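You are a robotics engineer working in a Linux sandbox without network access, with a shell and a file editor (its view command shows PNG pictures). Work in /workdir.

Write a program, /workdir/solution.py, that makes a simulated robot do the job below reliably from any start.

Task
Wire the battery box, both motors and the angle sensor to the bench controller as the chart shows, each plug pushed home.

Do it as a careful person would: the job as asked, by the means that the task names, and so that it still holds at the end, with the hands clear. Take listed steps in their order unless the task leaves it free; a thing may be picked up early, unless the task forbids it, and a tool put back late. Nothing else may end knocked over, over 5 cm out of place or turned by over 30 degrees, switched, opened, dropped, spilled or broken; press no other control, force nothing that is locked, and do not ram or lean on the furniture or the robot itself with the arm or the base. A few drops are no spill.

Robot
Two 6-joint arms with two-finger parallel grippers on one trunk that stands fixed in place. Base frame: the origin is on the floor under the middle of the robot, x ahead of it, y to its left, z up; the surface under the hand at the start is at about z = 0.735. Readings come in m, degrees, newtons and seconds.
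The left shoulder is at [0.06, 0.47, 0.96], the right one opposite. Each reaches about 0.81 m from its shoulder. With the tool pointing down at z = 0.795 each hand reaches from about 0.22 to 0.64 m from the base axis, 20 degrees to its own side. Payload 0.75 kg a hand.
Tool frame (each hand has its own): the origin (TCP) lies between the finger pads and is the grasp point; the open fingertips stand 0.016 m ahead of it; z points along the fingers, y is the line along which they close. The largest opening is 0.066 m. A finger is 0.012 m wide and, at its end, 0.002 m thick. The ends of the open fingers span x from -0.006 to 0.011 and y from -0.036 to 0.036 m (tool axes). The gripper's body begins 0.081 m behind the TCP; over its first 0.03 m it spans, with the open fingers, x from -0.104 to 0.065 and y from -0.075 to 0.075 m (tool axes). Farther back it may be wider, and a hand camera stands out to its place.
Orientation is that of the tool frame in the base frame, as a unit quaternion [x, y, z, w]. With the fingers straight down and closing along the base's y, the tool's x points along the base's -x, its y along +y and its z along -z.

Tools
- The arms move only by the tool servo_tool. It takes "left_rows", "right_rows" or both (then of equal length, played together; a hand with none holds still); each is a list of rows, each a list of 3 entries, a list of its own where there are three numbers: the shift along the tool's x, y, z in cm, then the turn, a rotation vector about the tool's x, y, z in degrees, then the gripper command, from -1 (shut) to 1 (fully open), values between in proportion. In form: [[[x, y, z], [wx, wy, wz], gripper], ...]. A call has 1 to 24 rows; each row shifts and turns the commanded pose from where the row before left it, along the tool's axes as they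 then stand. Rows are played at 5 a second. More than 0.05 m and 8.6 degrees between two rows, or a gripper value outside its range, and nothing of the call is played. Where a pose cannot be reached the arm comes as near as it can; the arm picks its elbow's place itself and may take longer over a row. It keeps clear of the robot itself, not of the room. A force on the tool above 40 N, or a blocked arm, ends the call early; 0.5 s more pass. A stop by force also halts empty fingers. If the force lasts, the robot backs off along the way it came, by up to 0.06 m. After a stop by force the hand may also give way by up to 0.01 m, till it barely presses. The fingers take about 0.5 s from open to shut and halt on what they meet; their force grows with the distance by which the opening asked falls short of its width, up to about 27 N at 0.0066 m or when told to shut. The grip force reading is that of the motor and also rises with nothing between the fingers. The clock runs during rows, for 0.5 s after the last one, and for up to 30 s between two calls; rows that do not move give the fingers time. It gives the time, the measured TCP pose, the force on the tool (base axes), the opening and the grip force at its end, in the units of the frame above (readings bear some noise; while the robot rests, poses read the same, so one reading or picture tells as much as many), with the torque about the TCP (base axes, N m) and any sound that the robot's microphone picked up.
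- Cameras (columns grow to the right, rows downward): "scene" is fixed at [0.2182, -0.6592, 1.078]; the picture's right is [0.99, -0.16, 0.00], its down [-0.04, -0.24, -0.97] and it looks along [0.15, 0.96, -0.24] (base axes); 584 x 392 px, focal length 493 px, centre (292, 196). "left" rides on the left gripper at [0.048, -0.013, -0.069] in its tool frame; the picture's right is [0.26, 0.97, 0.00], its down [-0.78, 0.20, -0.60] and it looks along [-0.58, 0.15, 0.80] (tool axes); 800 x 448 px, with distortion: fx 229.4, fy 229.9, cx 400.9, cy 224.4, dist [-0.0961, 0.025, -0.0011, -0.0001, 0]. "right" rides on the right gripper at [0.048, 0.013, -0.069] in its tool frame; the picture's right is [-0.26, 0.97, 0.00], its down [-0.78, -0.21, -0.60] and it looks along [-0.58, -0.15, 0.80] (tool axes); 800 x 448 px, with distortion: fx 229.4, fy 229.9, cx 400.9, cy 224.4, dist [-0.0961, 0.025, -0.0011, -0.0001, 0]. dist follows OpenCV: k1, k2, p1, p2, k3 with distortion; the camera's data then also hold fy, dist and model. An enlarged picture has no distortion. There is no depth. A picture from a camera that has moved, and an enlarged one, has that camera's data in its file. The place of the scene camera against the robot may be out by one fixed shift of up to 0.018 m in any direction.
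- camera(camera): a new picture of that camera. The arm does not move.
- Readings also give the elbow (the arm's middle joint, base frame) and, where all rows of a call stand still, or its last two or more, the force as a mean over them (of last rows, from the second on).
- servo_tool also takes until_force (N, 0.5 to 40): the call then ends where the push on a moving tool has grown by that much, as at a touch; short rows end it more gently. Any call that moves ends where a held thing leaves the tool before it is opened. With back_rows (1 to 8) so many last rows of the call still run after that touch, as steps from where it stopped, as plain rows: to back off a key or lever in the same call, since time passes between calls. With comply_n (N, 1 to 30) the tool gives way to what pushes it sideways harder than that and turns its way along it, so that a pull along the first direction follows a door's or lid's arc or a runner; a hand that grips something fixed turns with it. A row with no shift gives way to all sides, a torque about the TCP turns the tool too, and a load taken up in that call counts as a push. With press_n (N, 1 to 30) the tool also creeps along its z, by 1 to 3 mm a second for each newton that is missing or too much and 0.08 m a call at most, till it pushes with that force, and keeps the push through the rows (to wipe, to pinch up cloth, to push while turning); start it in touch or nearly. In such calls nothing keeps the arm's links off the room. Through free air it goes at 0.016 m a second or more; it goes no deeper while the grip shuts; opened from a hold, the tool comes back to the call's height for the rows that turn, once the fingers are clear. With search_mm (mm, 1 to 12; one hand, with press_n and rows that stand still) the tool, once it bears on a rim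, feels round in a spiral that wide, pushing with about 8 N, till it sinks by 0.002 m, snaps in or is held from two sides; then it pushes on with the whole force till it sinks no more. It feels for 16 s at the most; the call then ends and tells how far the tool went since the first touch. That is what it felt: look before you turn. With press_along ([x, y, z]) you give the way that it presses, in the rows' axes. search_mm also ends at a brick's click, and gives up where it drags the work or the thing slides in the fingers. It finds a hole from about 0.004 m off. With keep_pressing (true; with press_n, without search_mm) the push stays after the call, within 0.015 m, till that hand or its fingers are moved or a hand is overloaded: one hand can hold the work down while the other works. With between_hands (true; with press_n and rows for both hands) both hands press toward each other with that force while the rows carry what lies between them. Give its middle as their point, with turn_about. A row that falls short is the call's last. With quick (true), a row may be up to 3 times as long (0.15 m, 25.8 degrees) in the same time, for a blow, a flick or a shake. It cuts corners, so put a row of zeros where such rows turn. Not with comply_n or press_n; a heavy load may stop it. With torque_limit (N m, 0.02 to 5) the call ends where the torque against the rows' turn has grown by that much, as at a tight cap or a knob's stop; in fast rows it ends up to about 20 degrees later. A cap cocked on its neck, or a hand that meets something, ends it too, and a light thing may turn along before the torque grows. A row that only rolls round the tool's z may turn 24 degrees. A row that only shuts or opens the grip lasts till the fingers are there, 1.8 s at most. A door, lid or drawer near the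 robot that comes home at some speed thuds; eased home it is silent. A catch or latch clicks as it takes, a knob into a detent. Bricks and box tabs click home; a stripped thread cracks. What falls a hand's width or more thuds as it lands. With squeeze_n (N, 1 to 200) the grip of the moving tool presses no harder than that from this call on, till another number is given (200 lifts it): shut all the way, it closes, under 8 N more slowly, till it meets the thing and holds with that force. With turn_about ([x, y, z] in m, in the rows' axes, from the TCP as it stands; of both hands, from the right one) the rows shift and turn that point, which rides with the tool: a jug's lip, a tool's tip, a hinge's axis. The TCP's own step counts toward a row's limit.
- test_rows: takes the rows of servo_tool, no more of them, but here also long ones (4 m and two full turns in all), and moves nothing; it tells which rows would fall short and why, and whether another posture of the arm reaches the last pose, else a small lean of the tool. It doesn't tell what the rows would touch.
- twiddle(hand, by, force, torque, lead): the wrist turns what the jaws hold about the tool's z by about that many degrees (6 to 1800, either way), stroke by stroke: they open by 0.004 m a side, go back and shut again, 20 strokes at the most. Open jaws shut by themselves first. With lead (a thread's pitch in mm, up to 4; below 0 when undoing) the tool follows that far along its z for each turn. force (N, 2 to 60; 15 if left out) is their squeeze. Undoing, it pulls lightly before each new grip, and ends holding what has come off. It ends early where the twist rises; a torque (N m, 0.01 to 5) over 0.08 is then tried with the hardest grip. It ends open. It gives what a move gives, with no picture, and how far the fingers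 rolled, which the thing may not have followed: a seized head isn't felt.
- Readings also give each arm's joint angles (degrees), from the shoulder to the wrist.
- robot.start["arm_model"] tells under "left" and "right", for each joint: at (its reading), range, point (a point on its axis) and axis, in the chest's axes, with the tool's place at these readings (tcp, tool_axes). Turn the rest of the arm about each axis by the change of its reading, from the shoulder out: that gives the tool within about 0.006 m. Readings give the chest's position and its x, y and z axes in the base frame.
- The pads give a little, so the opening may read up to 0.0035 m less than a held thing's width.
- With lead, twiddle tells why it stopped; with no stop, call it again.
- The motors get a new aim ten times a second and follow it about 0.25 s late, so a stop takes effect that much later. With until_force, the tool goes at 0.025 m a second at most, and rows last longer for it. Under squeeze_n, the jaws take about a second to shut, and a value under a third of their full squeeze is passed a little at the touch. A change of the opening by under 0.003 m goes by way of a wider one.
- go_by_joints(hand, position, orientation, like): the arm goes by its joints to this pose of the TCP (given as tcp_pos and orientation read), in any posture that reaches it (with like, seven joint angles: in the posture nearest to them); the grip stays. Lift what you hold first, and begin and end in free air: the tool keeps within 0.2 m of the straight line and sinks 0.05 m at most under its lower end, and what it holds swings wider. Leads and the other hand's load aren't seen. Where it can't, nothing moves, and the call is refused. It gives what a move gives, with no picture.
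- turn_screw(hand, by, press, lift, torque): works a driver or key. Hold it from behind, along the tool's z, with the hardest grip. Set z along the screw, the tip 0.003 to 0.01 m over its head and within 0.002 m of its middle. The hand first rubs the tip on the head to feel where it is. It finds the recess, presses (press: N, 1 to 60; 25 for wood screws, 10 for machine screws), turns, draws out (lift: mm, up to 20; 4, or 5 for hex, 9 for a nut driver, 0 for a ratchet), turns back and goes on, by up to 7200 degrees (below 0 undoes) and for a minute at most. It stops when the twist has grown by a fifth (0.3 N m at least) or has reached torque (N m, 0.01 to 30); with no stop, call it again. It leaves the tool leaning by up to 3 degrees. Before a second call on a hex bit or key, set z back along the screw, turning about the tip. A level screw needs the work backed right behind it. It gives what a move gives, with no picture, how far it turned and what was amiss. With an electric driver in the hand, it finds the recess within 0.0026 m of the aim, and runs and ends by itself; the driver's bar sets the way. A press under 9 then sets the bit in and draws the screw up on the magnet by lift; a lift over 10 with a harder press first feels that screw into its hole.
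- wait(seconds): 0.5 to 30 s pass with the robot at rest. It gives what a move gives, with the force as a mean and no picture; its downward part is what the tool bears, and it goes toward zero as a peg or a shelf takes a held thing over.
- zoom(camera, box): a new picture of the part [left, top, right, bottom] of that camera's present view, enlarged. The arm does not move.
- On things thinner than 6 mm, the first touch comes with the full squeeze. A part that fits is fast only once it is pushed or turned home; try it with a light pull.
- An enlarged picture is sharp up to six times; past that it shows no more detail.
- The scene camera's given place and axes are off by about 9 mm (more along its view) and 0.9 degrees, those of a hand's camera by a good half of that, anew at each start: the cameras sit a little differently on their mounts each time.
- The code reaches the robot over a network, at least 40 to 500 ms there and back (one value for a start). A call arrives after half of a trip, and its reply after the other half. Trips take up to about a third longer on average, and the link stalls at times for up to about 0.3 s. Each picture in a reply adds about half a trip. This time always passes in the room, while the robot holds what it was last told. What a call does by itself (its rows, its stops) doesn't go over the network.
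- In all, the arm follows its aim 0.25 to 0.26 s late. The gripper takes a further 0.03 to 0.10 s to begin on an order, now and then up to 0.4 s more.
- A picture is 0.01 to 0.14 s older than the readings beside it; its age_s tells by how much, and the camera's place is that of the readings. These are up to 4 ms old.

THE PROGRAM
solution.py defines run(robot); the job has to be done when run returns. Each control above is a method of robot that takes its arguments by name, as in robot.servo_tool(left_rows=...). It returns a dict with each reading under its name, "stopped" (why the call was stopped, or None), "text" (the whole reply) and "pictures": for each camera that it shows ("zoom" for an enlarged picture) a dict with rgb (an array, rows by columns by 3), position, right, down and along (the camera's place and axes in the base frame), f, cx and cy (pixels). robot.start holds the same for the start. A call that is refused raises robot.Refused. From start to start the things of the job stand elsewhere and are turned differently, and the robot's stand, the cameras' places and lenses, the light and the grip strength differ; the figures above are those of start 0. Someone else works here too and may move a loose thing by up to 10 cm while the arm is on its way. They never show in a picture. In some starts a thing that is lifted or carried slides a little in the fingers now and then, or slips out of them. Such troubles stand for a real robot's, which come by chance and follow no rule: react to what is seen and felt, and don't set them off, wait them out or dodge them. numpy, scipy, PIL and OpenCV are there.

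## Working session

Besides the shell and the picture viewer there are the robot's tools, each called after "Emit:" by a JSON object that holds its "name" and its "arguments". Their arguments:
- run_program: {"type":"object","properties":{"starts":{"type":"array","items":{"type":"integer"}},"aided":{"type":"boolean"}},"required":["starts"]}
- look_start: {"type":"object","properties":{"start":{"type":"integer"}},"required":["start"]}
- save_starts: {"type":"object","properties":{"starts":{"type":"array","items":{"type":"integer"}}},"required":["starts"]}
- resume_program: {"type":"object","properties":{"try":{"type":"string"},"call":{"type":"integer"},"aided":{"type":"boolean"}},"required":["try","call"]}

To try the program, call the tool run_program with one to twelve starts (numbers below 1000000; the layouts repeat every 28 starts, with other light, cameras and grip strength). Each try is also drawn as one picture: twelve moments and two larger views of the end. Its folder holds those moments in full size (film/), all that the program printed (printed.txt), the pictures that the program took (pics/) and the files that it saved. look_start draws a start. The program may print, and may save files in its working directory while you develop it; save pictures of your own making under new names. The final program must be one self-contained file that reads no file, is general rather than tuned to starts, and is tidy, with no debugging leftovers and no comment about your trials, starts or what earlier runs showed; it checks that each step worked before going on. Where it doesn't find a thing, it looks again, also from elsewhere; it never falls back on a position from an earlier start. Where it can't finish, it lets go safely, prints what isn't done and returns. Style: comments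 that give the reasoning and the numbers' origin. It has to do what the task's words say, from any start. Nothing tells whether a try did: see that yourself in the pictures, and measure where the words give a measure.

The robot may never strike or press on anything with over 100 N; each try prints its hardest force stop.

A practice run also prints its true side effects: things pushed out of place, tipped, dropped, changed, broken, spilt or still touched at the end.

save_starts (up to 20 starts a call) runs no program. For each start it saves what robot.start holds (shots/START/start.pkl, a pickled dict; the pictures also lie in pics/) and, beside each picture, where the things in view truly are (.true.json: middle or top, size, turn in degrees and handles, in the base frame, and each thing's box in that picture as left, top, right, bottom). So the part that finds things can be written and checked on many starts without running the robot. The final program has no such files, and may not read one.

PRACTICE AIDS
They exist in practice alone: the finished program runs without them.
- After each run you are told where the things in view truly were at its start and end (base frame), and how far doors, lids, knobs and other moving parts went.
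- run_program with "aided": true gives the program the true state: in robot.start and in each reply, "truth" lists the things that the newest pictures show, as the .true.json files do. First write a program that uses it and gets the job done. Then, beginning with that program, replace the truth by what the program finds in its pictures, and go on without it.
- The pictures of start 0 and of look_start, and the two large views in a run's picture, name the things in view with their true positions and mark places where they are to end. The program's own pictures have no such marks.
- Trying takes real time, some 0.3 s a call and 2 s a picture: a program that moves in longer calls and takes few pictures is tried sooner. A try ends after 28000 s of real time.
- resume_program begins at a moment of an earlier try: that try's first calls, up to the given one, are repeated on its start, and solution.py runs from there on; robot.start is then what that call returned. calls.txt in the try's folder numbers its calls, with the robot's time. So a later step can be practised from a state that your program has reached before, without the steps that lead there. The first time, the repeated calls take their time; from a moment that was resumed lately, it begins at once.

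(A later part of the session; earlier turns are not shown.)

```bash
cd /workdir/dev; cat p1_geometry.py p2_models.py p3_vision.py
```

```text
"""Wire the battery box, both motors and the angle sensor to the bench controller.

The arms are soft and their readings are some millimetres and degrees out, while a socket leaves
half a millimetre of play. So all fine work goes by the hand cameras: outline models of the fingers,
a plug and the row of devices are fitted to the pictures, in the frame of the tool.
"""
import copy
import dataclasses
import functools
import heapq
import itertools
import typing

import cv2
import numpy as np
from scipy.ndimage import gaussian_filter1d
from scipy.optimize import least_squares
from scipy.spatial.transform import Rotation

MM = 0.001
DEG = np.pi / 180
TABLE = 0.735

# The four lines of the wiring chart: a lead's colour and the two sockets that it joins.
WIRING = {'red': ('battery box', 'PWR'), 'yellow': ('winch motor', 'B'),
          'blue': ('catch motor', 'A'), 'green': ('angle sensor', '2')}
COLOUR_OF = {socket: colour for colour, sockets in WIRING.items() for socket in sockets}

IDENTITY = np.eye(4)


class Trouble(Exception):
    """A step did not work; the text says what was seen or felt."""


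# ---------------------------------------------------------------- poses (4 x 4 matrices)

def pose(R=None, p=(0, 0, 0)):
    T = np.eye(4)
    if R is not None:
        T[:3, :3] = R
    T[:3, 3] = p
    return T


def rot(vector):
    return cv2.Rodrigues(np.asarray(vector, float))[0]


def rotvec(R):
    return Rotation.from_matrix(R).as_rotvec()


def shift(x=0, y=0, z=0):
    return pose(p=(x, y, z))


def nudge(x):
    """The pose of a small shift x[:3] and turn x[3:]."""
    return pose(rot(x[3:]), x[:3])


def inv(T):
    return pose(T[:3, :3].T, -T[:3, :3].T @ T[:3, 3])


def gap(A, B):
    """Shift and turn that lead from pose A to pose B, in the axes that both are given in."""
    return np.r_[B[:3, 3] - A[:3, 3], rotvec(B[:3, :3] @ A[:3, :3].T)]


def apply(T, points):
    return np.asarray(points) @ T[:3, :3].T + T[:3, 3]


def unit(v):
    return v / (np.linalg.norm(v, axis=-1, keepdims=True) + 1e-12)


def spread(mm, degrees):
    """Standard deviations of a pose's three shifts and three turns."""
    return np.r_[np.ones(3) * mm * MM, np.ones(3) * degrees * DEG]


def corners(T, half):
    return apply(T, np.array([(a, b, c) for a in (-1, 1) for b in (-1, 1) for c in (-1, 1)]) * half)


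def flat(p, heading):
    """A level pose at p whose x axis has that heading."""
    return pose(rot([0, 0, heading]), p)


def heading_of(T):
    return np.arctan2(T[1, 0], T[0, 0])


def leaning(tilt):
    """Tool axes with the fingers down, closing along y, and their tips swung forward by tilt."""
    return rot([0, -tilt, 0]) @ np.diag([-1.0, 1.0, -1.0])


# ---------------------------------------------------------------- shapes, as measured in enlarged pictures

# An outline is an array with one row for each edge point: place (3), tangent (3), outward normal (3), kind.
# Kinds: any change of colour; the same, but the face is seen so flat that its sheen hides its colour; dark inside.
STEP, SHEEN, DARK = range(3)

# The devices are screwed down in one row. Its frame: origin on the table under the middle of the
# controller's front, x into the devices, y to the left. Each device: middle y, width, depth, height (mm).
DEVICES = [(271, 75, 65, 50), (170.2, 65.3, 50, 50), (0, 215.2, 70, 58), (-170.2, 65.3, 50, 50), (-270.7, 60, 50, 50)]
SOCKETS = {'battery box': 271, 'winch motor': 170.2, 'PWR': 85, 'A': 51, 'B': 17, 'C': -17, '1': -51, '2': -85,
           'catch motor': -170.2, 'angle sensor': -270.7}
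ROUND = ('battery box', 'PWR')  # 6.4 mm across; the others are 13 x 9 mm

# A plug's frame: origin in the middle of its body, x toward its nose.
BODY = np.array([14, 8, 7]) * MM  # half sizes
NOSE = {'red': 10 * MM, 'yellow': 13 * MM, 'blue': 13 * MM, 'green': 13 * MM}

# Middle hue, half width of the hue range, least and most saturation. Purple is the angle sensor's housing.
HUES = {'red': (5, 13, 0.48, 1), 'yellow': (48, 13, 0.57, 1), 'green': (100, 30, 0.33, 1), 'blue': (220, 16, 0.33, 1),
        'purple': (335, 22, 0.33, 1), 'wood': (34, 13, 0.17, 0.55)}

# Sections through a finger (mm): distance from its tip, tool x of the side that faces the camera, thickness.
FINGER = [(0, 6, 1.5), (40, 14.5, 20.3), (53, 19.5, 22), (64, 26.5, 24.5), (71, 24.5, 27), (80, 20, 33)]


def segment(a, b, outward, kind, spacing):
    a, b = np.asarray(a, float), np.asarray(b, float)
    n = max(1, round(np.linalg.norm(b - a) / spacing))
    points = a + (b - a) * ((np.arange(n) + 0.5) / n)[:, None]
    return np.c_[points, np.tile(np.r_[unit(b - a), outward, kind], (n, 1))]


def box_outline(lo, hi, radius, eye, spacing):
    """The silhouette of a box with rounded edges as seen from eye."""
    parts = []
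    for k in range(3):
        ij = [(k + 1) % 3, (k + 2) % 3]
        for sign in np.array([(-1, -1), (-1, 1), (1, -1), (1, 1)]):
            corner = np.where(sign > 0, hi[ij], lo[ij])
            if ((eye[ij] - corner) * sign > 0).sum() != 1:
                continue
            # One of this edge's two faces is seen: the line of sight grazes its rounding.
            axis = corner - sign * radius
            sight = eye[ij] - axis
            sine, sight = radius / np.hypot(*sight), unit(sight)
            across = np.array([-sight[1], sight[0]])
            normal = sight * sine + across * np.sign(across @ sign) * np.sqrt(1 - sine ** 2)
            a, b, outward = np.zeros((3, 3))
            a[ij] = b[ij] = axis + radius * normal
            outward[ij] = normal
            a[k], b[k] = lo[k] + radius + MM / 2, hi[k] - radius - MM / 2
            cosine = ((eye[ij] - corner) * sign).max() / np.linalg.norm(eye - (a + b) / 2)
            parts.append(segment(a, b, outward, SHEEN if cosine < 0.45 else STEP, spacing))
    return np.vstack(parts)


def socket_pose(name):
    return shift(0, SOCKETS[name] * MM, 30 * MM)


def seat_pose(name):
    """The pose of a plug that is home: its body lies against the device's front."""
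    return socket_pose(name) @ shift(-BODY[0])


def socket_outline(name, spacing):
    middle = socket_pose(name)[:3, 3] - [0.2 * MM, 0, 0]
    if name in ROUND:
        angle = np.arange(0, 2 * np.pi, spacing / (4.8 * MM))
        outward = np.c_[0 * angle, np.cos(angle), np.sin(angle)]
        return np.c_[middle + 3.2 * MM * outward, np.cross([1, 0, 0], outward), outward, 0 * angle + DARK]
    y, z = np.eye(3)[1:] * MM
    return np.vstack([segment(middle + s * a - b, middle + s * a + b, unit(s * a), DARK, spacing)
                      for s in (-1, 1) for a, b in ((6.5 * y, 3.7 * z), (4.5 * z, 5.7 * y))])


def row_outline(eye, chief=None):
    """The devices' fronts and tops and their sockets; the chief socket gets three times the points."""
    boxes = np.vstack([box_outline(*np.array([[0, y - w / 2, 0], [d, y + w / 2, h]]) * MM, 3.5 * MM, eye, 4 * MM)
                       for y, w, d, h in DEVICES])
    boxes = boxes[(boxes[:, 0] < 5 * MM) | (boxes[:, 2] > 45 * MM)]
    return np.vstack([boxes] + [socket_outline(name, (0.5 if name == chief else 1.5) * MM) for name in SOCKETS])


def plug_outline(eye):
    """A plug's body, and the cone behind it that takes up the cable."""
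    x0, x1, r0, r1 = np.array([-23.5, -15, 2.95, 4.07]) * MM
    sight = unit(eye[1:])
    sine = np.clip((r0 + (r1 - r0) / (x1 - x0) * (eye[0] - x0)) / np.hypot(*eye[1:]), -0.99, 0.99)
    normals = [sight * sine + s * np.array([-sight[1], sight[0]]) * np.sqrt(1 - sine ** 2) for s in (-1, 1)]
    cone = np.vstack([segment(np.r_[x0, r0 * n], np.r_[x1, r1 * n], np.r_[0, n], STEP, MM) for n in normals])
    body = box_outline(-BODY, BODY, 1.7 * MM, eye, 0.7 * MM)
    # Where the line of sight meets both of them there is no rim.
    axis = np.outer(np.arange(-30, -14, 3) * MM, [1, 0, 0])
    past_cone = np.linalg.norm(np.cross(unit(body[:, None, :3] - eye), axis - eye), axis=2).min(1) > r1
    enter, leave = np.sort([(side * BODY - eye) / (cone[:, :3] - eye) for side in (-1, 1)], axis=0)
    return np.vstack([body[past_cone], cone[enter.max(1) > leave.min(1)]])


def finger_corner(side, width, up, near, outer):
    """A corner, in the tool's frame, of the finger's section that lies up (mm) from its tip."""
    ups, near_x, thickness = np.transpose(FINGER)
    x = np.interp(up, ups, near_x) if near else -4.1 - 0.34 * up
    y = 0.1 + (np.interp(up, ups, thickness) if outer else 0.09 * up)
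    return np.array([x * MM, side * (width / 2 + y * MM), (16 - up) * MM])


def finger_section(side, width, up):
    return [finger_corner(side, width, up, near, outer) for near in (0, 1) for outer in (0, 1)]


@functools.cache
def finger_points(width):
    return np.array([point for side in (-1, 1) for up in range(0, 70, 4) for point in finger_section(side, width, up)])


def finger_outline(width):
    parts = []
    for side in (-1, 1):
        edges = [((1, 1, 1), (22, 1, 1), [1, side, 0], 2), ((1, 0, 0), (30, 0, 0), [-1, -side, 0], 2.5),
                 ((0, 0, 0), (0, 1, 0), [0, -side, 1], 1.2), ((0, 1, 0), (0, 1, 1), [1, 0, 1], 1)]
        parts += [segment(finger_corner(side, width, *a), finger_corner(side, width, *b), outward, DARK, spacing * MM)
                  for a, b, outward, spacing in edges]
    return np.vstack(parts)


# ---------------------------------------------------------------- fitting outlines to pictures

def camera_pose(data):
    axes = Rotation.from_matrix(np.c_[data['right'], data['down'], data['along']]).as_matrix()
    return pose(axes, data['position'])


class Picture:
    """A hand camera's picture. Mount is the camera's pose on the tool; all points are in the tool's frame."""

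    def __init__(self, data, mount):
        self.rgb = cv2.GaussianBlur(data['rgb'].astype(np.float32), (0, 0), 0.8)
        self.hsv = np.moveaxis(cv2.cvtColor(self.rgb / 255, cv2.COLOR_RGB2HSV), 2, 0)
        self.size = np.array(self.rgb.shape[1::-1])
        self.f = np.array([data['f'], data.get('fy', data['f'])])
        self.centre = np.array([data['cx'], data['cy']]) - 0.5
        self.dist = data.get('dist')
        self.mount = mount
        self.hidden = np.zeros(self.rgb.shape[:2], np.uint8)
        self.wood = self.mask('wood')

    def project(self, points):
        seen = apply(inv(self.mount), points)
        x = seen[..., :2] / np.maximum(seen[..., 2:], 0.005)
        if self.dist is not None:
            k1, k2, p1, p2, k3 = self.dist
            r2 = np.minimum((x ** 2).sum(-1, keepdims=True), 6.0)
            x = x * (1 + k1 * r2 + k2 * r2 ** 2 + k3 * r2 ** 3 + 2 * (x @ [p2, p1])[..., None]) + r2 * [p2, p1]
        return x * self.f + self.centre

    def ray(self, pixel):
        x = (np.asarray(pixel, float) - self.centre) / self.f
        if self.dist is not None:
            x = cv2.undistortPoints(x.reshape(1, 1, 2), np.eye(3), np.array(self.dist))[0, 0]
        return self.mount[:3, :3] @ np.r_[x, 1]

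    def sees(self, pixels, margin=4):
        cells = np.round(pixels).astype(int)
        inside = ((cells >= margin) & (cells < self.size - margin)).all(-1)
        cells = np.clip(cells, 0, self.size - 1)
        return inside & (self.hidden[cells[..., 1], cells[..., 0]] == 0)

    def paint(self, bodies):
        """A mask of convex bodies, each given by its corners."""
        mask = np.zeros_like(self.hidden)
        for points in bodies:
            quarter_pixels = np.round(self.project(np.array(points)) * 4).astype(np.int32)
            cv2.fillConvexPoly(mask, cv2.convexHull(quarter_pixels), 1, shift=2)
        return mask

    def without(self, mask, margin=3):
        """The same picture with the mask's pixels left out of all fits."""
        other = copy.copy(self)
        other.hidden = self.hidden | cv2.dilate(mask.astype(np.uint8), np.ones((2 * margin + 1,) * 2))
        return other

    def without_fingers(self, width, sides):
        return self.without(self.paint([finger_section(side, width, a[0]) + finger_section(side, width, b[0])
                                        for side in sides for a, b in zip(FINGER, FINGER[1:])]))

    def mask(self, colour):
        hue, saturation, value = self.hsv
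        middle, half, least, most = HUES[colour]
        alike = (np.abs((hue - middle + 180) % 360 - 180) < half) & (least < saturation) & (saturation <= most)
        return (alike & (value > 0.14)).astype(np.float32)

    def solid(self, colour, size):
        """A colour's mask without the specks and fringes that are thinner than size."""
        return cv2.morphologyEx(self.mask(colour), cv2.MORPH_OPEN, np.ones((size, size)))

    def shows(self, colour, points):
        """Which of these points lie, give or take a pixel, on that colour."""
        mask = cv2.dilate(self.solid(colour, 2), np.ones((3, 3)))
        pixels = self.project(points)
        return self.sees(pixels) & (lookup(mask, pixels[None])[0] > 0.5)

    def covered(self, colour, T):
        """The share of a plug's top, where the fingers go, that other leads hide."""
        top = (self.paint([corners(T @ shift(2 * MM, 0, BODY[2]), np.array([9, 7, 0]) * MM)]) > 0) & (self.hidden == 0)
        return self.leads(but=colour)[top].sum() / max(1, top.sum())

    def crossings(self):
        """Where one lead lies in a short gap of another: the pixel, the lower lead and the upper one."""
        masks = {}
        for colour in WIRING:
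            _, pieces, sizes, _ = cv2.connectedComponentsWithStats(self.solid(colour, 2).astype(np.uint8))
            masks[colour] = pieces * (sizes[pieces, cv2.CC_STAT_AREA] > 60)
        for lower, upper in itertools.permutations(WIRING, 2):
            cover = (masks[upper] > 0).astype(np.uint8)
            touching = (masks[lower] > 0) & cv2.dilate(cover, np.ones((9, 9)))
            count, stubs, _, middles = cv2.connectedComponentsWithStats(touching)
            stubs = [(middles[stub], masks[lower][stubs == stub][0]) for stub in range(1, count)]
            for (a, piece), (b, other) in itertools.combinations(stubs, 2):
                length = np.linalg.norm(a - b)
                if piece != other and length < 70 and length * lookup(cover, np.linspace(a, b, 70)[None]).mean() > 2:
                    yield (a + b) / 2, lower, upper

    def leads(self, but=None):
        return np.max([self.solid(colour, 3) for colour in WIRING if colour != but], axis=0)


@dataclasses.dataclass
class Guess:
    T: np.ndarray  # where a thing is expected in the tool's frame
    sigma: np.ndarray  # how far that may be out, along and about the axes of the pivot
    pivot: np.ndarray

    def varied(self, x):
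        return self.pivot @ nudge(x) @ inv(self.pivot) @ self.T

    def variation(self, T):
        return gap(np.eye(4), inv(self.pivot) @ T @ inv(self.T) @ self.pivot)


@dataclasses.dataclass
class Fit:
    T: np.ndarray  # the thing's pose in the tool's frame
    edges: np.ndarray  # the outline's points that were in view
    good: np.ndarray  # which of them lie on an edge of the picture
    score: float = -np.inf

    @property
    def count(self):
        return self.good.sum()

    @property
    def share(self):
        return self.count / max(1, len(self.good))


def lookup(image, pixels):
    pixels = np.asarray(pixels, np.float32)
    return cv2.remap(image, pixels[..., 0], pixels[..., 1], cv2.INTER_LINEAR, borderMode=cv2.BORDER_REPLICATE)


def in_picture(picture, T, edges):
    """The pixels of an outline at pose T, and its outward normals there."""
    points = apply(T, edges[:, :3])
    pixels = picture.project(points)
    along, outward = (picture.project(points + 1e-4 * edges[:, k:k + 3] @ T[:3, :3].T) - pixels for k in (3, 6))
    normals = unit(along)[:, ::-1] * [1, -1]
    return pixels, normals * np.where((outward * normals).sum(1) < 0, -1, 1)[:, None]


def find_edges(picture, pixels, normals, kind, reach, mask):
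    """How far along each normal the likeliest edge lies. With a mask, only the rim of that colour counts."""
    steps = np.arange(-reach - 3, reach + 3.01, 0.25)
    lines = pixels[:, None] + normals[:, None] * steps[:, None]
    slope = 4 * gaussian_filter1d(lookup(picture.rgb, lines), 2, axis=1, order=1)
    strength = np.where((kind == DARK)[:, None], np.maximum(slope.mean(2), 0), np.sqrt((slope ** 2).mean(2)))
    if mask is not None:
        # A sheeny face can only be told from the table, if that lies beyond it.
        sheen = (kind == SHEEN)[:, None] & (lookup(picture.wood, (pixels + 30 * normals)[:, None]) > 0.5)
        inside = np.where(sheen, 1 - lookup(picture.wood, lines), lookup(mask, lines))
        strength = strength * (np.roll(inside, 12, 1) - np.roll(inside, -12, 1) > 0.5)
    # A slope of 1.2 grey levels a pixel lies just above the cameras' grain.
    peak = (strength >= np.roll(strength, 1, 1)) & (strength > np.roll(strength, -1, 1)) & (strength > 1.2)
    nearness = (np.abs(steps) <= reach) * np.exp(-0.5 * (steps / (0.6 * reach)) ** 2)
    value = peak * np.sqrt(strength) * nearness * picture.sees(lines)
    return steps[value.argmax(1)], value.max(1) > 0


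def solve(picture, edges, targets, normals, weight, T, guess, tolerance):
    """From T on, the pose near guess that lays the outline on the targets; far targets count less and less."""
    x, sigma = guess.variation(T), guess.sigma

    def misses(x):
        return ((picture.project(apply(guess.varied(x), edges[:, :3])) - targets) * normals).sum(1)

    for _ in range(5):
        miss = misses(x)
        J = np.array([(misses(x + 1e-6 * e) - miss) / 1e-6 for e in np.eye(6)]).T
        weighted = J.T * weight / (1 + (miss / tolerance) ** 2)
        x = x - np.linalg.solve(weighted @ J + np.diag(sigma ** -2.0), weighted @ miss + x / sigma ** 2)
    return guess.varied(x)


def refine(picture, outline, T, guess, mask=None, reaches=(10, 6, 3, 2)):
    """Draw an outline onto the nearby edges, searching over ever fewer pixels."""
    for reach in reaches:
        edges = outline(apply(inv(T), picture.mount[:3, 3]))
        pixels, normals = in_picture(picture, T, edges)
        seen = picture.sees(pixels)
        edges, pixels, normals = edges[seen], pixels[seen], normals[seen]
        if len(edges) < 8:
            return Fit(guess.T, edges, np.zeros(len(edges), bool))
        distance, found = find_edges(picture, pixels, normals, edges[:, 9], reach, mask)
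        targets = pixels + normals * distance[:, None]
        T = solve(picture, edges, targets, normals, found / reach, T, guess, reach / 3)
    good = found & (np.abs(((picture.project(apply(T, edges[:, :3])) - targets) * normals).sum(1)) < 1.2)
    surprise = ((guess.variation(T) / guess.sigma) ** 2).sum()
    return Fit(T, edges, good, good.sum() - 0.3 * len(good) - 0.5 * surprise)


def edge_directions(picture, mask, shrink):
    """A shrunk picture of the edges' directions, as cosine and sine of the double angle."""
    image = picture.rgb if mask is None else 100 * mask
    small = cv2.resize(image, None, fx=1 / shrink, fy=1 / shrink, interpolation=cv2.INTER_AREA)
    gx, gy = (np.atleast_3d(cv2.Sobel(small, cv2.CV_32F, dx, 1 - dx) / 8) for dx in (1, 0))
    hidden = cv2.dilate(picture.hidden, np.ones((9, 9)))
    free = cv2.resize(hidden, small.shape[1::-1], interpolation=cv2.INTER_NEAREST) == 0
    scale = free / ((gx * gx + gy * gy).mean(2) + 9)  # strong edges count alike, and the grain counts little
    field = np.dstack([(gx * gx - gy * gy).mean(2), (2 * gx * gy).mean(2)]) * scale[..., None]
    return cv2.GaussianBlur(field.astype(np.float32), (0, 0), 1.0)


def locate(picture, outline, guess, mask=None, tries=32):
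    """Find a thing: views of it from the guess's range are slid over the shrunk picture, and the best are refined."""
    fits = [refine(picture, outline, guess.T, guess, mask)]
    edges = outline(apply(inv(guess.T), picture.mount[:3, 3]))
    expected = in_picture(picture, guess.T, edges)[0]
    near = (np.abs(expected / picture.size - 0.5) < 0.65).all(1)
    if near.sum() < 8:
        return fits[0]
    edges, expected = edges[near], expected[near]
    # A shrunk pixel is not to be much over 3 mm, or the sockets' rims run together.
    distance = np.median(np.linalg.norm(apply(guess.T, edges[:, :3]) - picture.mount[:3, 3], axis=1))
    shrink = 4 if picture.f[0] * MM / distance > 1.2 else 2
    poses = [guess.T] + [guess.varied(guess.sigma * x) for x in np.random.default_rng(0).normal(size=(tries, 6))]
    views = [in_picture(picture, T, edges) for T in poses]
    slides = np.array([np.median(pixels - expected, 0) for pixels, _ in views])
    span = int(min(2.5 * slides.std(0).max(), 250) / shrink) + 2
    side = 2 * span + 1
    field = np.pad(edge_directions(picture, mask, shrink), ((side, side), (side, side), (0, 0)))
    matches = []
    for T, (pixels, normals), slide in zip(poses, views, slides):
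        score = np.zeros((side, side), np.float32)
        for (u, v), (a, b) in zip(np.round((pixels - slide + 0.5) / shrink - 0.5).astype(int) + span + 1, normals):
            if 0 <= u <= field.shape[1] - side and 0 <= v <= field.shape[0] - side:
                score += field[v:v + side, u:u + side] @ np.float32([a * a - b * b, 2 * a * b])
        v, u = np.unravel_index(score.argmax(), score.shape)
        matches.append((score.max(), T, pixels - slide + shrink * (np.array([u, v]) - span), normals))
    for _, T, targets, normals in sorted(matches, key=lambda match: -match[0])[:tries // 6]:
        T = solve(picture, edges, targets, normals, np.full(len(edges), 0.05), T, guess, 1000)
        fits.append(refine(picture, outline, T, guess, mask, (2.5 * shrink, 1.5 * shrink, 3, 2)))
    best = max(fits, key=lambda fit: fit.score)
    for reaches in ((24, 24, 16, 10, 6, 3, 2), (10, 10, 6, 3, 2), (4, 3, 2)):
        best = max(best, refine(picture, outline, best.T, guess, mask, reaches), key=lambda fit: fit.score)
    return best


def doubt(picture, fit, part):
    """How far a part of a fitted thing may be out along each of its axes, if each edge is good to a pixel."""
    edges = fit.edges[fit.good]
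    pixels, normals = in_picture(picture, fit.T, edges)
    guess = Guess(fit.T, spread(10, 3), fit.T @ part)
    moved = np.array([picture.project(apply(guess.varied(1e-6 * e), edges[:, :3])) for e in np.eye(6)])
    J = ((moved - pixels) * normals).sum(2) / 1e-6
    return np.sqrt(np.diag(np.linalg.inv(J @ J.T + np.diag(guess.sigma ** -2.0)))[:3])


def on_plane(picture, tool, pixel, height):
    """The point that a pixel shows on the level plane at that height."""
    eye, ray = apply(tool, picture.mount[:3, 3]), tool[:3, :3] @ picture.ray(pixel)
    return eye + ray * (height - eye[2]) / min(ray[2], -0.1)


def thick_spots(picture, colour, tool, height, radius):
    """Where, on the level plane at that height, the colour is thicker than twice radius; the thickest first."""
    depth = cv2.distanceTransform(((picture.mask(colour) > 0) & (picture.hidden == 0)).astype(np.uint8), cv2.DIST_L2, 5)
    eye = apply(tool, picture.mount[:3, 3])
    spots = []
    for v, u in np.argwhere((depth >= 2) & (depth == cv2.dilate(depth, np.ones((5, 5))))):
        ray = tool[:3, :3] @ picture.ray((u, v))
        if ray[2] < -0.1:
            distance = (height - eye[2]) / ray[2]
            spots.append((depth[v, u] * distance / picture.f[0], eye + distance * ray))
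    kept = []
    for thickness, place in sorted(spots, key=lambda spot: -spot[0]):
        if thickness > radius and all(np.linalg.norm(place - other) > 3 * radius + 8 * MM for other in kept):
            kept.append(place)
    return kept


def fit_plug(picture, colour, T, sigma, pivot=0.0):
    """Fit a plug that is expected at T, turned if at all about that point of its axis. Other leads may cross it."""
    guess = Guess(T, sigma, T @ shift(pivot))
    return locate(picture.without(picture.leads(but=colour), 2), plug_outline, guess, picture.mask(colour))


def fit_row(picture, T, sigma, chief=None, tries=32):
    """Fit the row of devices that is expected at T. Leads may stand before it."""
    guess = Guess(T, sigma, IDENTITY)
    return locate(picture.without(picture.leads()), lambda eye: row_outline(eye, chief), guess, tries=tries)


def find_plug(picture, colour, tool, spot):
    """Fit a plug that is seen at spot, whichever way it points."""
    mask = picture.mask(colour)
    free = (picture.hidden == 0) & (picture.leads(but=colour) == 0)
    tail = corners(shift(-22 * MM), np.array([9, 3, 3]) * MM)
    ahead = corners(shift(24 * MM), np.array([7, 6, 4]) * MM)
    rim = corners(np.eye(4), BODY + 4 * MM)

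    def likeness(T):
        # The body and its cable have the colour; the nose and the table around do not.
        inner = picture.paint([corners(T, BODY), apply(T, tail)]) > 0
        outer = picture.paint([apply(T, ahead), apply(T, rim)]) > 0
        return ((2 * mask[inner & free] - 1).sum() - mask[outer & free & ~inner].sum()) / max(1, inner.sum())

    def likeliest(place):
        poses = [flat(place, heading * DEG) @ shift(x * MM) for heading in range(0, 360, 15) for x in (-5, 0, 5)]
        return max((inv(tool) @ T for T in poses), key=likeness)

    level = spread(np.array([4, 4, 3]), np.array([3, 3, 7]))
    fits = [fit_plug(picture, colour, likeliest(spot), level)]
    if fits[0].share < 0.9:
        # With its cable hidden, a plug looks much the same from both ends. It may also rest askew on another lead;
        # so free a fit finds more edges by chance, and has to be clearly better.
        fits.append(fit_plug(picture, colour, fits[0].T @ flat((0, 0, 0), np.pi), level))
        ray = apply(tool, picture.mount[:3, 3]) - spot
        raised = [fit_plug(picture, colour, likeliest(spot + ray * height / ray[2]), spread(6, 9))
                  for height in (5 * MM, 20 * MM)]
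        fits += [dataclasses.replace(fit, score=fit.score - 12) for fit in raised if fit.share > 0.8]
    return max(fits, key=lambda fit: fit.score + 3 * (tool @ fit.T)[0, 0])  # most plugs point toward the devices
```

```bash
cd /workdir/dev; cat p4_arm.py p5_order.py
```

```text
# ---------------------------------------------------------------- one arm

OPEN = 0.066

# Joints from the waist to the wrist's roll. Friction holds each one still till its aim is SLACK ahead of it;
# STIFFNESS (N m a radian) is the motor's torque over that lead. Both were measured from the readings.
SLACK = np.array([0.3, 0.55, 0.35, 0.1, 0.1, 0.3]) * DEG
STIFFNESS = np.array([55, 265, 210, 20, 130, 10])


class Arm:
    """Moves are planned in joint angles, so that friction can be made up for joint by joint.

    The angles q are the true ones as far as known: the readings plus the offsets that the camera has shown.
    """

    def __init__(self, robot, side):
        self.robot, self.side = robot, side
        self.outward = 1 if side == 'left' else -1
        start, model = robot.start, robot.start['arm_model'][side]
        chest = pose(np.transpose(start['chest axes']), start['chest position'])
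        self.joints = [i for i, (low, high) in enumerate(model['range']) if high > low]
        self.model_angles = np.array(model['at'])[self.joints] * DEG
        self.model_points = apply(chest, np.array(model['point'])[self.joints])
        self.model_axes = unit(np.array(model['axis'])[self.joints] @ chest[:3, :3].T)
        self.model_tool = chest @ pose(Rotation.from_matrix(np.transpose(model['tool_axes'])).as_matrix(), model['tcp'])
        shoulder, elbow, wrist = self.model_points[[1, 2, 4]]
        self.reach = np.linalg.norm(elbow - shoulder) + np.linalg.norm(wrist - elbow)
        self.offsets = np.zeros(6)
        self.lead = np.zeros(6)  # of the aim over the reading, in the middle of the slack
        self.opening = OPEN
        self.read(start)
        self.aim = self.reading
        self.view = start['pictures'][side]
        self.mount = inv(self.T) @ camera_pose(self.view)

    def kinematics(self, q):
        """The tool's pose and the Jacobian."""
        T, axes, points = np.eye(4), [], []
        for axis, point, angle in zip(self.model_axes, self.model_points, q - self.model_angles):
            axes.append(T[:3, :3] @ axis)
            points.append(apply(T, point))
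            R = rot(axis * angle)
            T = T @ pose(R, point - R @ point)
        T = T @ self.model_tool
        return T, np.vstack([np.cross(axes, T[:3, 3] - points).T, np.transpose(axes)])

    def angles_for(self, T, q=None):
        """Joint angles for a pose, near q or else with the elbow up; None where it is out of reach."""
        if q is None:
            x, y, z = apply(T, [0, 0, -0.2]) - self.model_points[1]  # from the shoulder to the wrist
            if np.linalg.norm([x, y, z]) > self.reach:
                return None
            waist = -self.outward * np.arctan2(y, x)
            q = np.array([waist, 25 * DEG, 95 * DEG, 0, 60 * DEG, waist])
        for _ in range(30):
            there, J = self.kinematics(q)
            error = gap(there, T)
            if np.abs(error).max() < 1e-6:
                return q
            step = np.linalg.solve(J.T @ J + 1e-6 * np.eye(6), J.T @ error)
            q = q + step / max(1, np.abs(step).max() / 0.3)
        return None

    def reach_for(self, T, q=None):
        """Joint angles for a pose that has to be reached."""
        q = self.angles_for(T, q)
        if q is None:
            raise Trouble(f'a pose is out of reach of the {self.side} arm')
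        return q

    def ease(self, T):
        """Degrees to spare before the elbow or the wrist is too straight or a joint is near its end, and
        millimetres before the gripper comes too near the robot's stand: the least of these."""
        q = self.angles_for(T)
        if q is None:
            return -90
        _, shoulder, elbow, forearm, wrist, roll = (q - self.offsets) / DEG
        x, _, z = apply(T, [-0.02, 0, -0.07])  # the bound on this point is fitted to answers of test_rows
        return min(2 * (67 - shoulder), elbow - 25, 165 - elbow, 130 - abs(forearm), wrist - 12, 120 - wrist,
                   165 - abs(roll), (x + 0.3 * (z - TABLE) - 0.287) / MM)

    @property
    def q(self):
        return self.reading + self.offsets

    @property
    def T(self):
        return self.kinematics(self.q)[0]

    def call(self, control, **arguments):
        try:
            return getattr(self.robot, control)(**arguments)
        except self.robot.Refused as refusal:
            raise Trouble(f'{control} was refused for the {self.side} arm: {refusal}') from refusal

    def read(self, reply):
        # The joint readings are rounded to 0.1 degrees, a millimetre at the tool; its pose is read finer.
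        tool = pose(Rotation.from_quat(reply[self.side + '_orientation']).as_matrix(), reply[self.side + '_tcp_pos'])
        rounded = np.array(reply[self.side + '_joint angles'])[self.joints] * DEG
        exact = self.angles_for(tool, rounded)
        self.reading = rounded if exact is None else exact
        self.width = reply[self.side + '_width']
        self.force = np.array(reply[self.side + '_wrist_force'])

    def play(self, aims, rest=1, motion=None):
        """One row for each of these aims of the motors, then rest rows that stand still. Gives the reply's text."""
        grip = 2 * self.opening / OPEN - 1
        poses = [self.kinematics(aim)[0] for aim in [self.aim] + aims + aims[-1:] * rest]
        steps = [gap(np.eye(4), inv(a) @ b) for a, b in zip(poses, poses[1:])]
        rows = [[(100 * step[:3]).tolist(), (step[3:] / DEG).tolist(), grip] for step in steps]
        before, text = self.reading, ''
        for first in range(0, len(rows), 24):
            reply = self.call('servo_tool', **{self.side + '_rows': rows[first:first + 24]})
            self.read(reply)
            text += reply['text']
            if reply['stopped'] or 'out of reach' in reply['text']:
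                # After that the rows count from where the tool has got to.
                self.aim = self.reading
                raise Trouble(f"the {self.side} arm was stopped: {reply['stopped'] or 'out of reach'}")
        self.aim = aims[-1]
        moved, ahead = self.reading - before if motion is None else motion, self.aim - self.reading
        # A joint that has turned is at the end of its slack; of one that has stood still, only bounds are known.
        self.lead = np.where(np.abs(moved) > 0.15 * DEG, ahead - np.sign(moved) * SLACK,
                             np.clip(self.lead, ahead - SLACK, ahead + SLACK))
        return text

    def aim_for(self, q, motion):
        """The aim that brings the joints to q while they turn in the sense of motion."""
        return q - self.offsets + self.lead + SLACK * np.clip(motion / (0.1 * DEG), -1, 1)

    def move(self, *poses, stride=0.035):
        """Go through the poses, at most stride and 7 degrees a row, straight in the joint angles."""
        aims, q = [self.aim], self.q
        for T in poses:
            goal = self.reach_for(T)
            a, b = self.aim_for(q, goal - q), self.aim_for(goal, goal - q)
            way = [self.kinematics(a + (b - a) * share)[0] for share in np.linspace(0, 1, 5)]
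            longest = np.max([np.linalg.norm(gap(A, B).reshape(2, 3), axis=1) for A, B in zip(way, way[1:])], 0)
            count = int(4 * max(longest / [stride, 7 * DEG])) + 1
            # The first aim only takes up the slack, so that all joints set off together.
            aims += self.between(aims[-1], a) + [a + (b - a) * k / count for k in range(1, count + 1)]
            q, motion = goal, goal - q
        self.play(aims[1:], motion=motion if len(poses) > 1 else None)

    def travel(self, T, *then, stride=0.035):
        """Go to T on a nearly straight line, and on through the further poses."""
        start = self.T
        way = gap(start, T)
        shares = np.linspace(0, 1, int(np.linalg.norm(way[:3]) / 0.08) + 2)[1:-1]
        stops = [pose(rot(share * way[3:]) @ start[:3, :3], start[:3, 3] + share * way[:3]) for share in shares]
        self.move(*[stop for stop in stops if self.ease(stop) > 0], T, *then, stride=stride)

    def press(self, T, ahead, force, rows=2):
        """Aim at pose T, on the way to pose ahead, and so much beyond it that the tool gives that force (base axes)."""
        q = self.reach_for(T, self.q)
        aim = self.aim_for(q, self.reach_for(ahead, q) - self.q) + self.kinematics(q)[1][:3].T @ force / STIFFNESS
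        lead = self.lead
        text = self.play(self.between(self.aim, aim, rows))
        if np.any(force):
            self.lead = lead
        return text

    def between(self, a, b, least=1):
        count = max(least, int(np.abs(b - a).max() / (2 * DEG)) + 1)
        return [a + (b - a) * k / count for k in range(1, count + 1)]

    def settle(self, T, tolerance, tries=4):
        """Go to T, and make up for what is still missing. Friction alone reads as up to 5 N from below."""
        for _ in range(tries):
            lead = self.lead
            self.move(T, stride=0.012)
            if self.force[2] > 10 and self.T[2, 3] > T[2, 3] + 2 * MM:
                self.lead = lead
                raise Trouble(f'the {self.side} hand has come down on something')
            if np.linalg.norm(gap(self.T, T)[:3]) < tolerance:
                break

    def set_opening(self, opening):
        self.opening = opening
        self.play([self.aim], rest=3)

    def look(self, points=None, fingers=(-1, 1)):
        """A picture, enlarged (up to the six times that are sharp) on the given points of the tool's frame."""
        if points is None:
            data = self.call('camera', camera=self.side)['pictures'][self.side]
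        else:
            whole = Picture(self.view, self.mount)
            pixels = np.clip(whole.project(points), 0, whole.size)
            half = whole.size / 2 * np.clip(((np.ptp(pixels, axis=0) + 20) / whole.size).max(), 1 / 6, 1)
            middle = np.clip((pixels.min(0) + pixels.max(0)) / 2, half, whole.size - half)
            box = [int(round(v)) for v in np.r_[middle - half, middle + half]]
            data = self.call('zoom', camera=self.side, box=box)['pictures']['zoom']
        return Picture(data, self.mount).without_fingers(self.width, fingers)


# ---------------------------------------------------------------- the order of work

SPAN = 260  # mm along the row; a plug that is taken farther than that from its other end drags that along
BULGE = 35  # mm; a lead's bow is so much wider on each side than its ends lie apart


def other_colours(colour):
    return [other for other in WIRING if other != colour]


def partner(socket):
    return next(other for other in WIRING[COLOUR_OF[socket]] if other != socket)


def outward(socket):
    """1 for the left one of a lead's sockets, -1 for the right one."""
    return 1 if SOCKETS[socket] > SOCKETS[partner(socket)] else -1


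def colours(crossing):
    return sorted(COLOUR_OF[end] for end in crossing)


class Leads(typing.NamedTuple):
    """The leads in outline, to think moves through; each end of a lead goes by its socket's name.

    A plug that is carried across a lead which its own cable passes under winds the two together, and may pull that
    lead out. At times a plug has to be laid aside to avoid this.
    """
    ends: tuple  # each end, with how far its plug lies before the devices (0 if home) and to the left, in mm
    crossings: tuple  # pairs of ends whose cables cross, the lower one first; those nearest to the devices come last

    def moves(self, aside):
        """Each loose plug to its socket and, if allowed, to the places where the fingers would have room."""
        ends = dict(self.ends)
        free = [goal for goal in range(-250, 251, 25) if aside and all(abs(goal - y) > 32 for _, y in ends.values())]
        for socket in (socket for socket, (depth, _) in self.ends if depth):
            yield socket, (0, SOCKETS[socket])
            for goal in free:
                if 65 < (goal - ends[partner(socket)][1]) * outward(socket) < SPAN:
                    yield socket, (100, goal)

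    def overhung(self, depth, place):
        """From 0 to 1, how likely a cable that hangs from a socket is to get between the fingers at a place.
        It curves toward its other end, and has come down to the table 180 mm from the devices."""
        bow = 0.0022 * depth ** 2
        nearest = min((abs(y - outward(end) * bow - place) for end, (out, y) in self.ends if not out), default=45)
        return min(1, max(0, 180 - depth) / 60) * min(1, max(0, 45 - nearest) / 20)

    def after(self, socket, goal):
        """The trouble that a move makes, where laying a plug aside counts as 1, and the leads as they then lie."""
        ends, colour = dict(self.ends), COLOUR_OF[socket]
        (depth, start), (trail_depth, trail), stop = ends[socket], ends[partner(socket)], goal[1]
        dragged = min(max(trail, stop - SPAN), stop + SPAN) if trail_depth else trail
        ends[socket], ends[partner(socket)] = goal, (trail_depth, dragged)
        trouble = (goal[0] > 0) * (1 + abs(stop - start) / 1000) + 2 * self.overhung(depth, start)
        # Beside its other end a plug has little room, and taken past that it gives the lead a curl.
        trouble += 0.5 * (abs(stop - trail) < 65) + 1.5 * ((trail - start) * (trail - stop) < 0)
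        kept = [pair for pair in self.crossings if colour not in colours(pair)]
        for lead in other_colours(colour):
            crossings = [pair for pair in self.crossings if colours(pair) == sorted((colour, lead))]
            plugged = sum(ends[end][0] == 0 for end in WIRING[lead])
            under = any(COLOUR_OF[lower] == colour for lower, _ in crossings)
            trouble += 0.04 * (plugged == 1) + 0.16 * under  # else alike, a begun lead and an upper one go first
            for end in sorted(WIRING[lead], key=lambda end: abs(ends[end][1] - start)):
                out, y = ends[end]
                if (y - start) * (y - stop) < 0:
                    if under and crossings[-1] == (end, socket):
                        crossings.pop()  # this unwinds them
                    elif under or not crossings:
                        trouble += under * (1 + plugged)
                        crossings.append((end, socket))
                if out and dragged != trail and min(trail, dragged) - 25 < y < max(trail, dragged) + 25:
                    trouble += 0.4  # the trailing plug would run into a loose one
            wound = len({COLOUR_OF[lower] for lower, _ in crossings}) > 1
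            trouble += wound * abs(stop - start) / 200  # leads that are wound together drag each other along
            rights, lefts = zip(*(sorted(ends[end][1] for end in WIRING[each]) for each in (colour, lead)))
            if wound or goal[0] or max(rights) < min(lefts) + 2 * BULGE:
                kept += crossings
        return trouble, Leads(tuple(ends.items()), tuple(sorted(kept, key=colours)))

    def best_move(self, first):
        """How the way of least trouble begins. First gives each move that may be the first, with what more it costs."""
        ways, seen, count = [], set(), itertools.count()
        for move, more in first.items():
            trouble, leads = self.after(*move)
            heapq.heappush(ways, (trouble + more, next(count), leads, move, 1))
        while True:
            so_far, _, leads, move, steps = heapq.heappop(ways)
            if not any(depth for _, (depth, _) in leads.ends):
                return move
            if leads not in seen:
                seen.add(leads)
                # What comes later is less sure, and counts less. A long search stops laying more plugs aside.
                for onward in leads.moves(aside=len(seen) < 5000):
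                    trouble, then = leads.after(*onward)
                    heapq.heappush(ways, (so_far + 0.97 ** steps * trouble, next(count), then, move, steps + 1))
```

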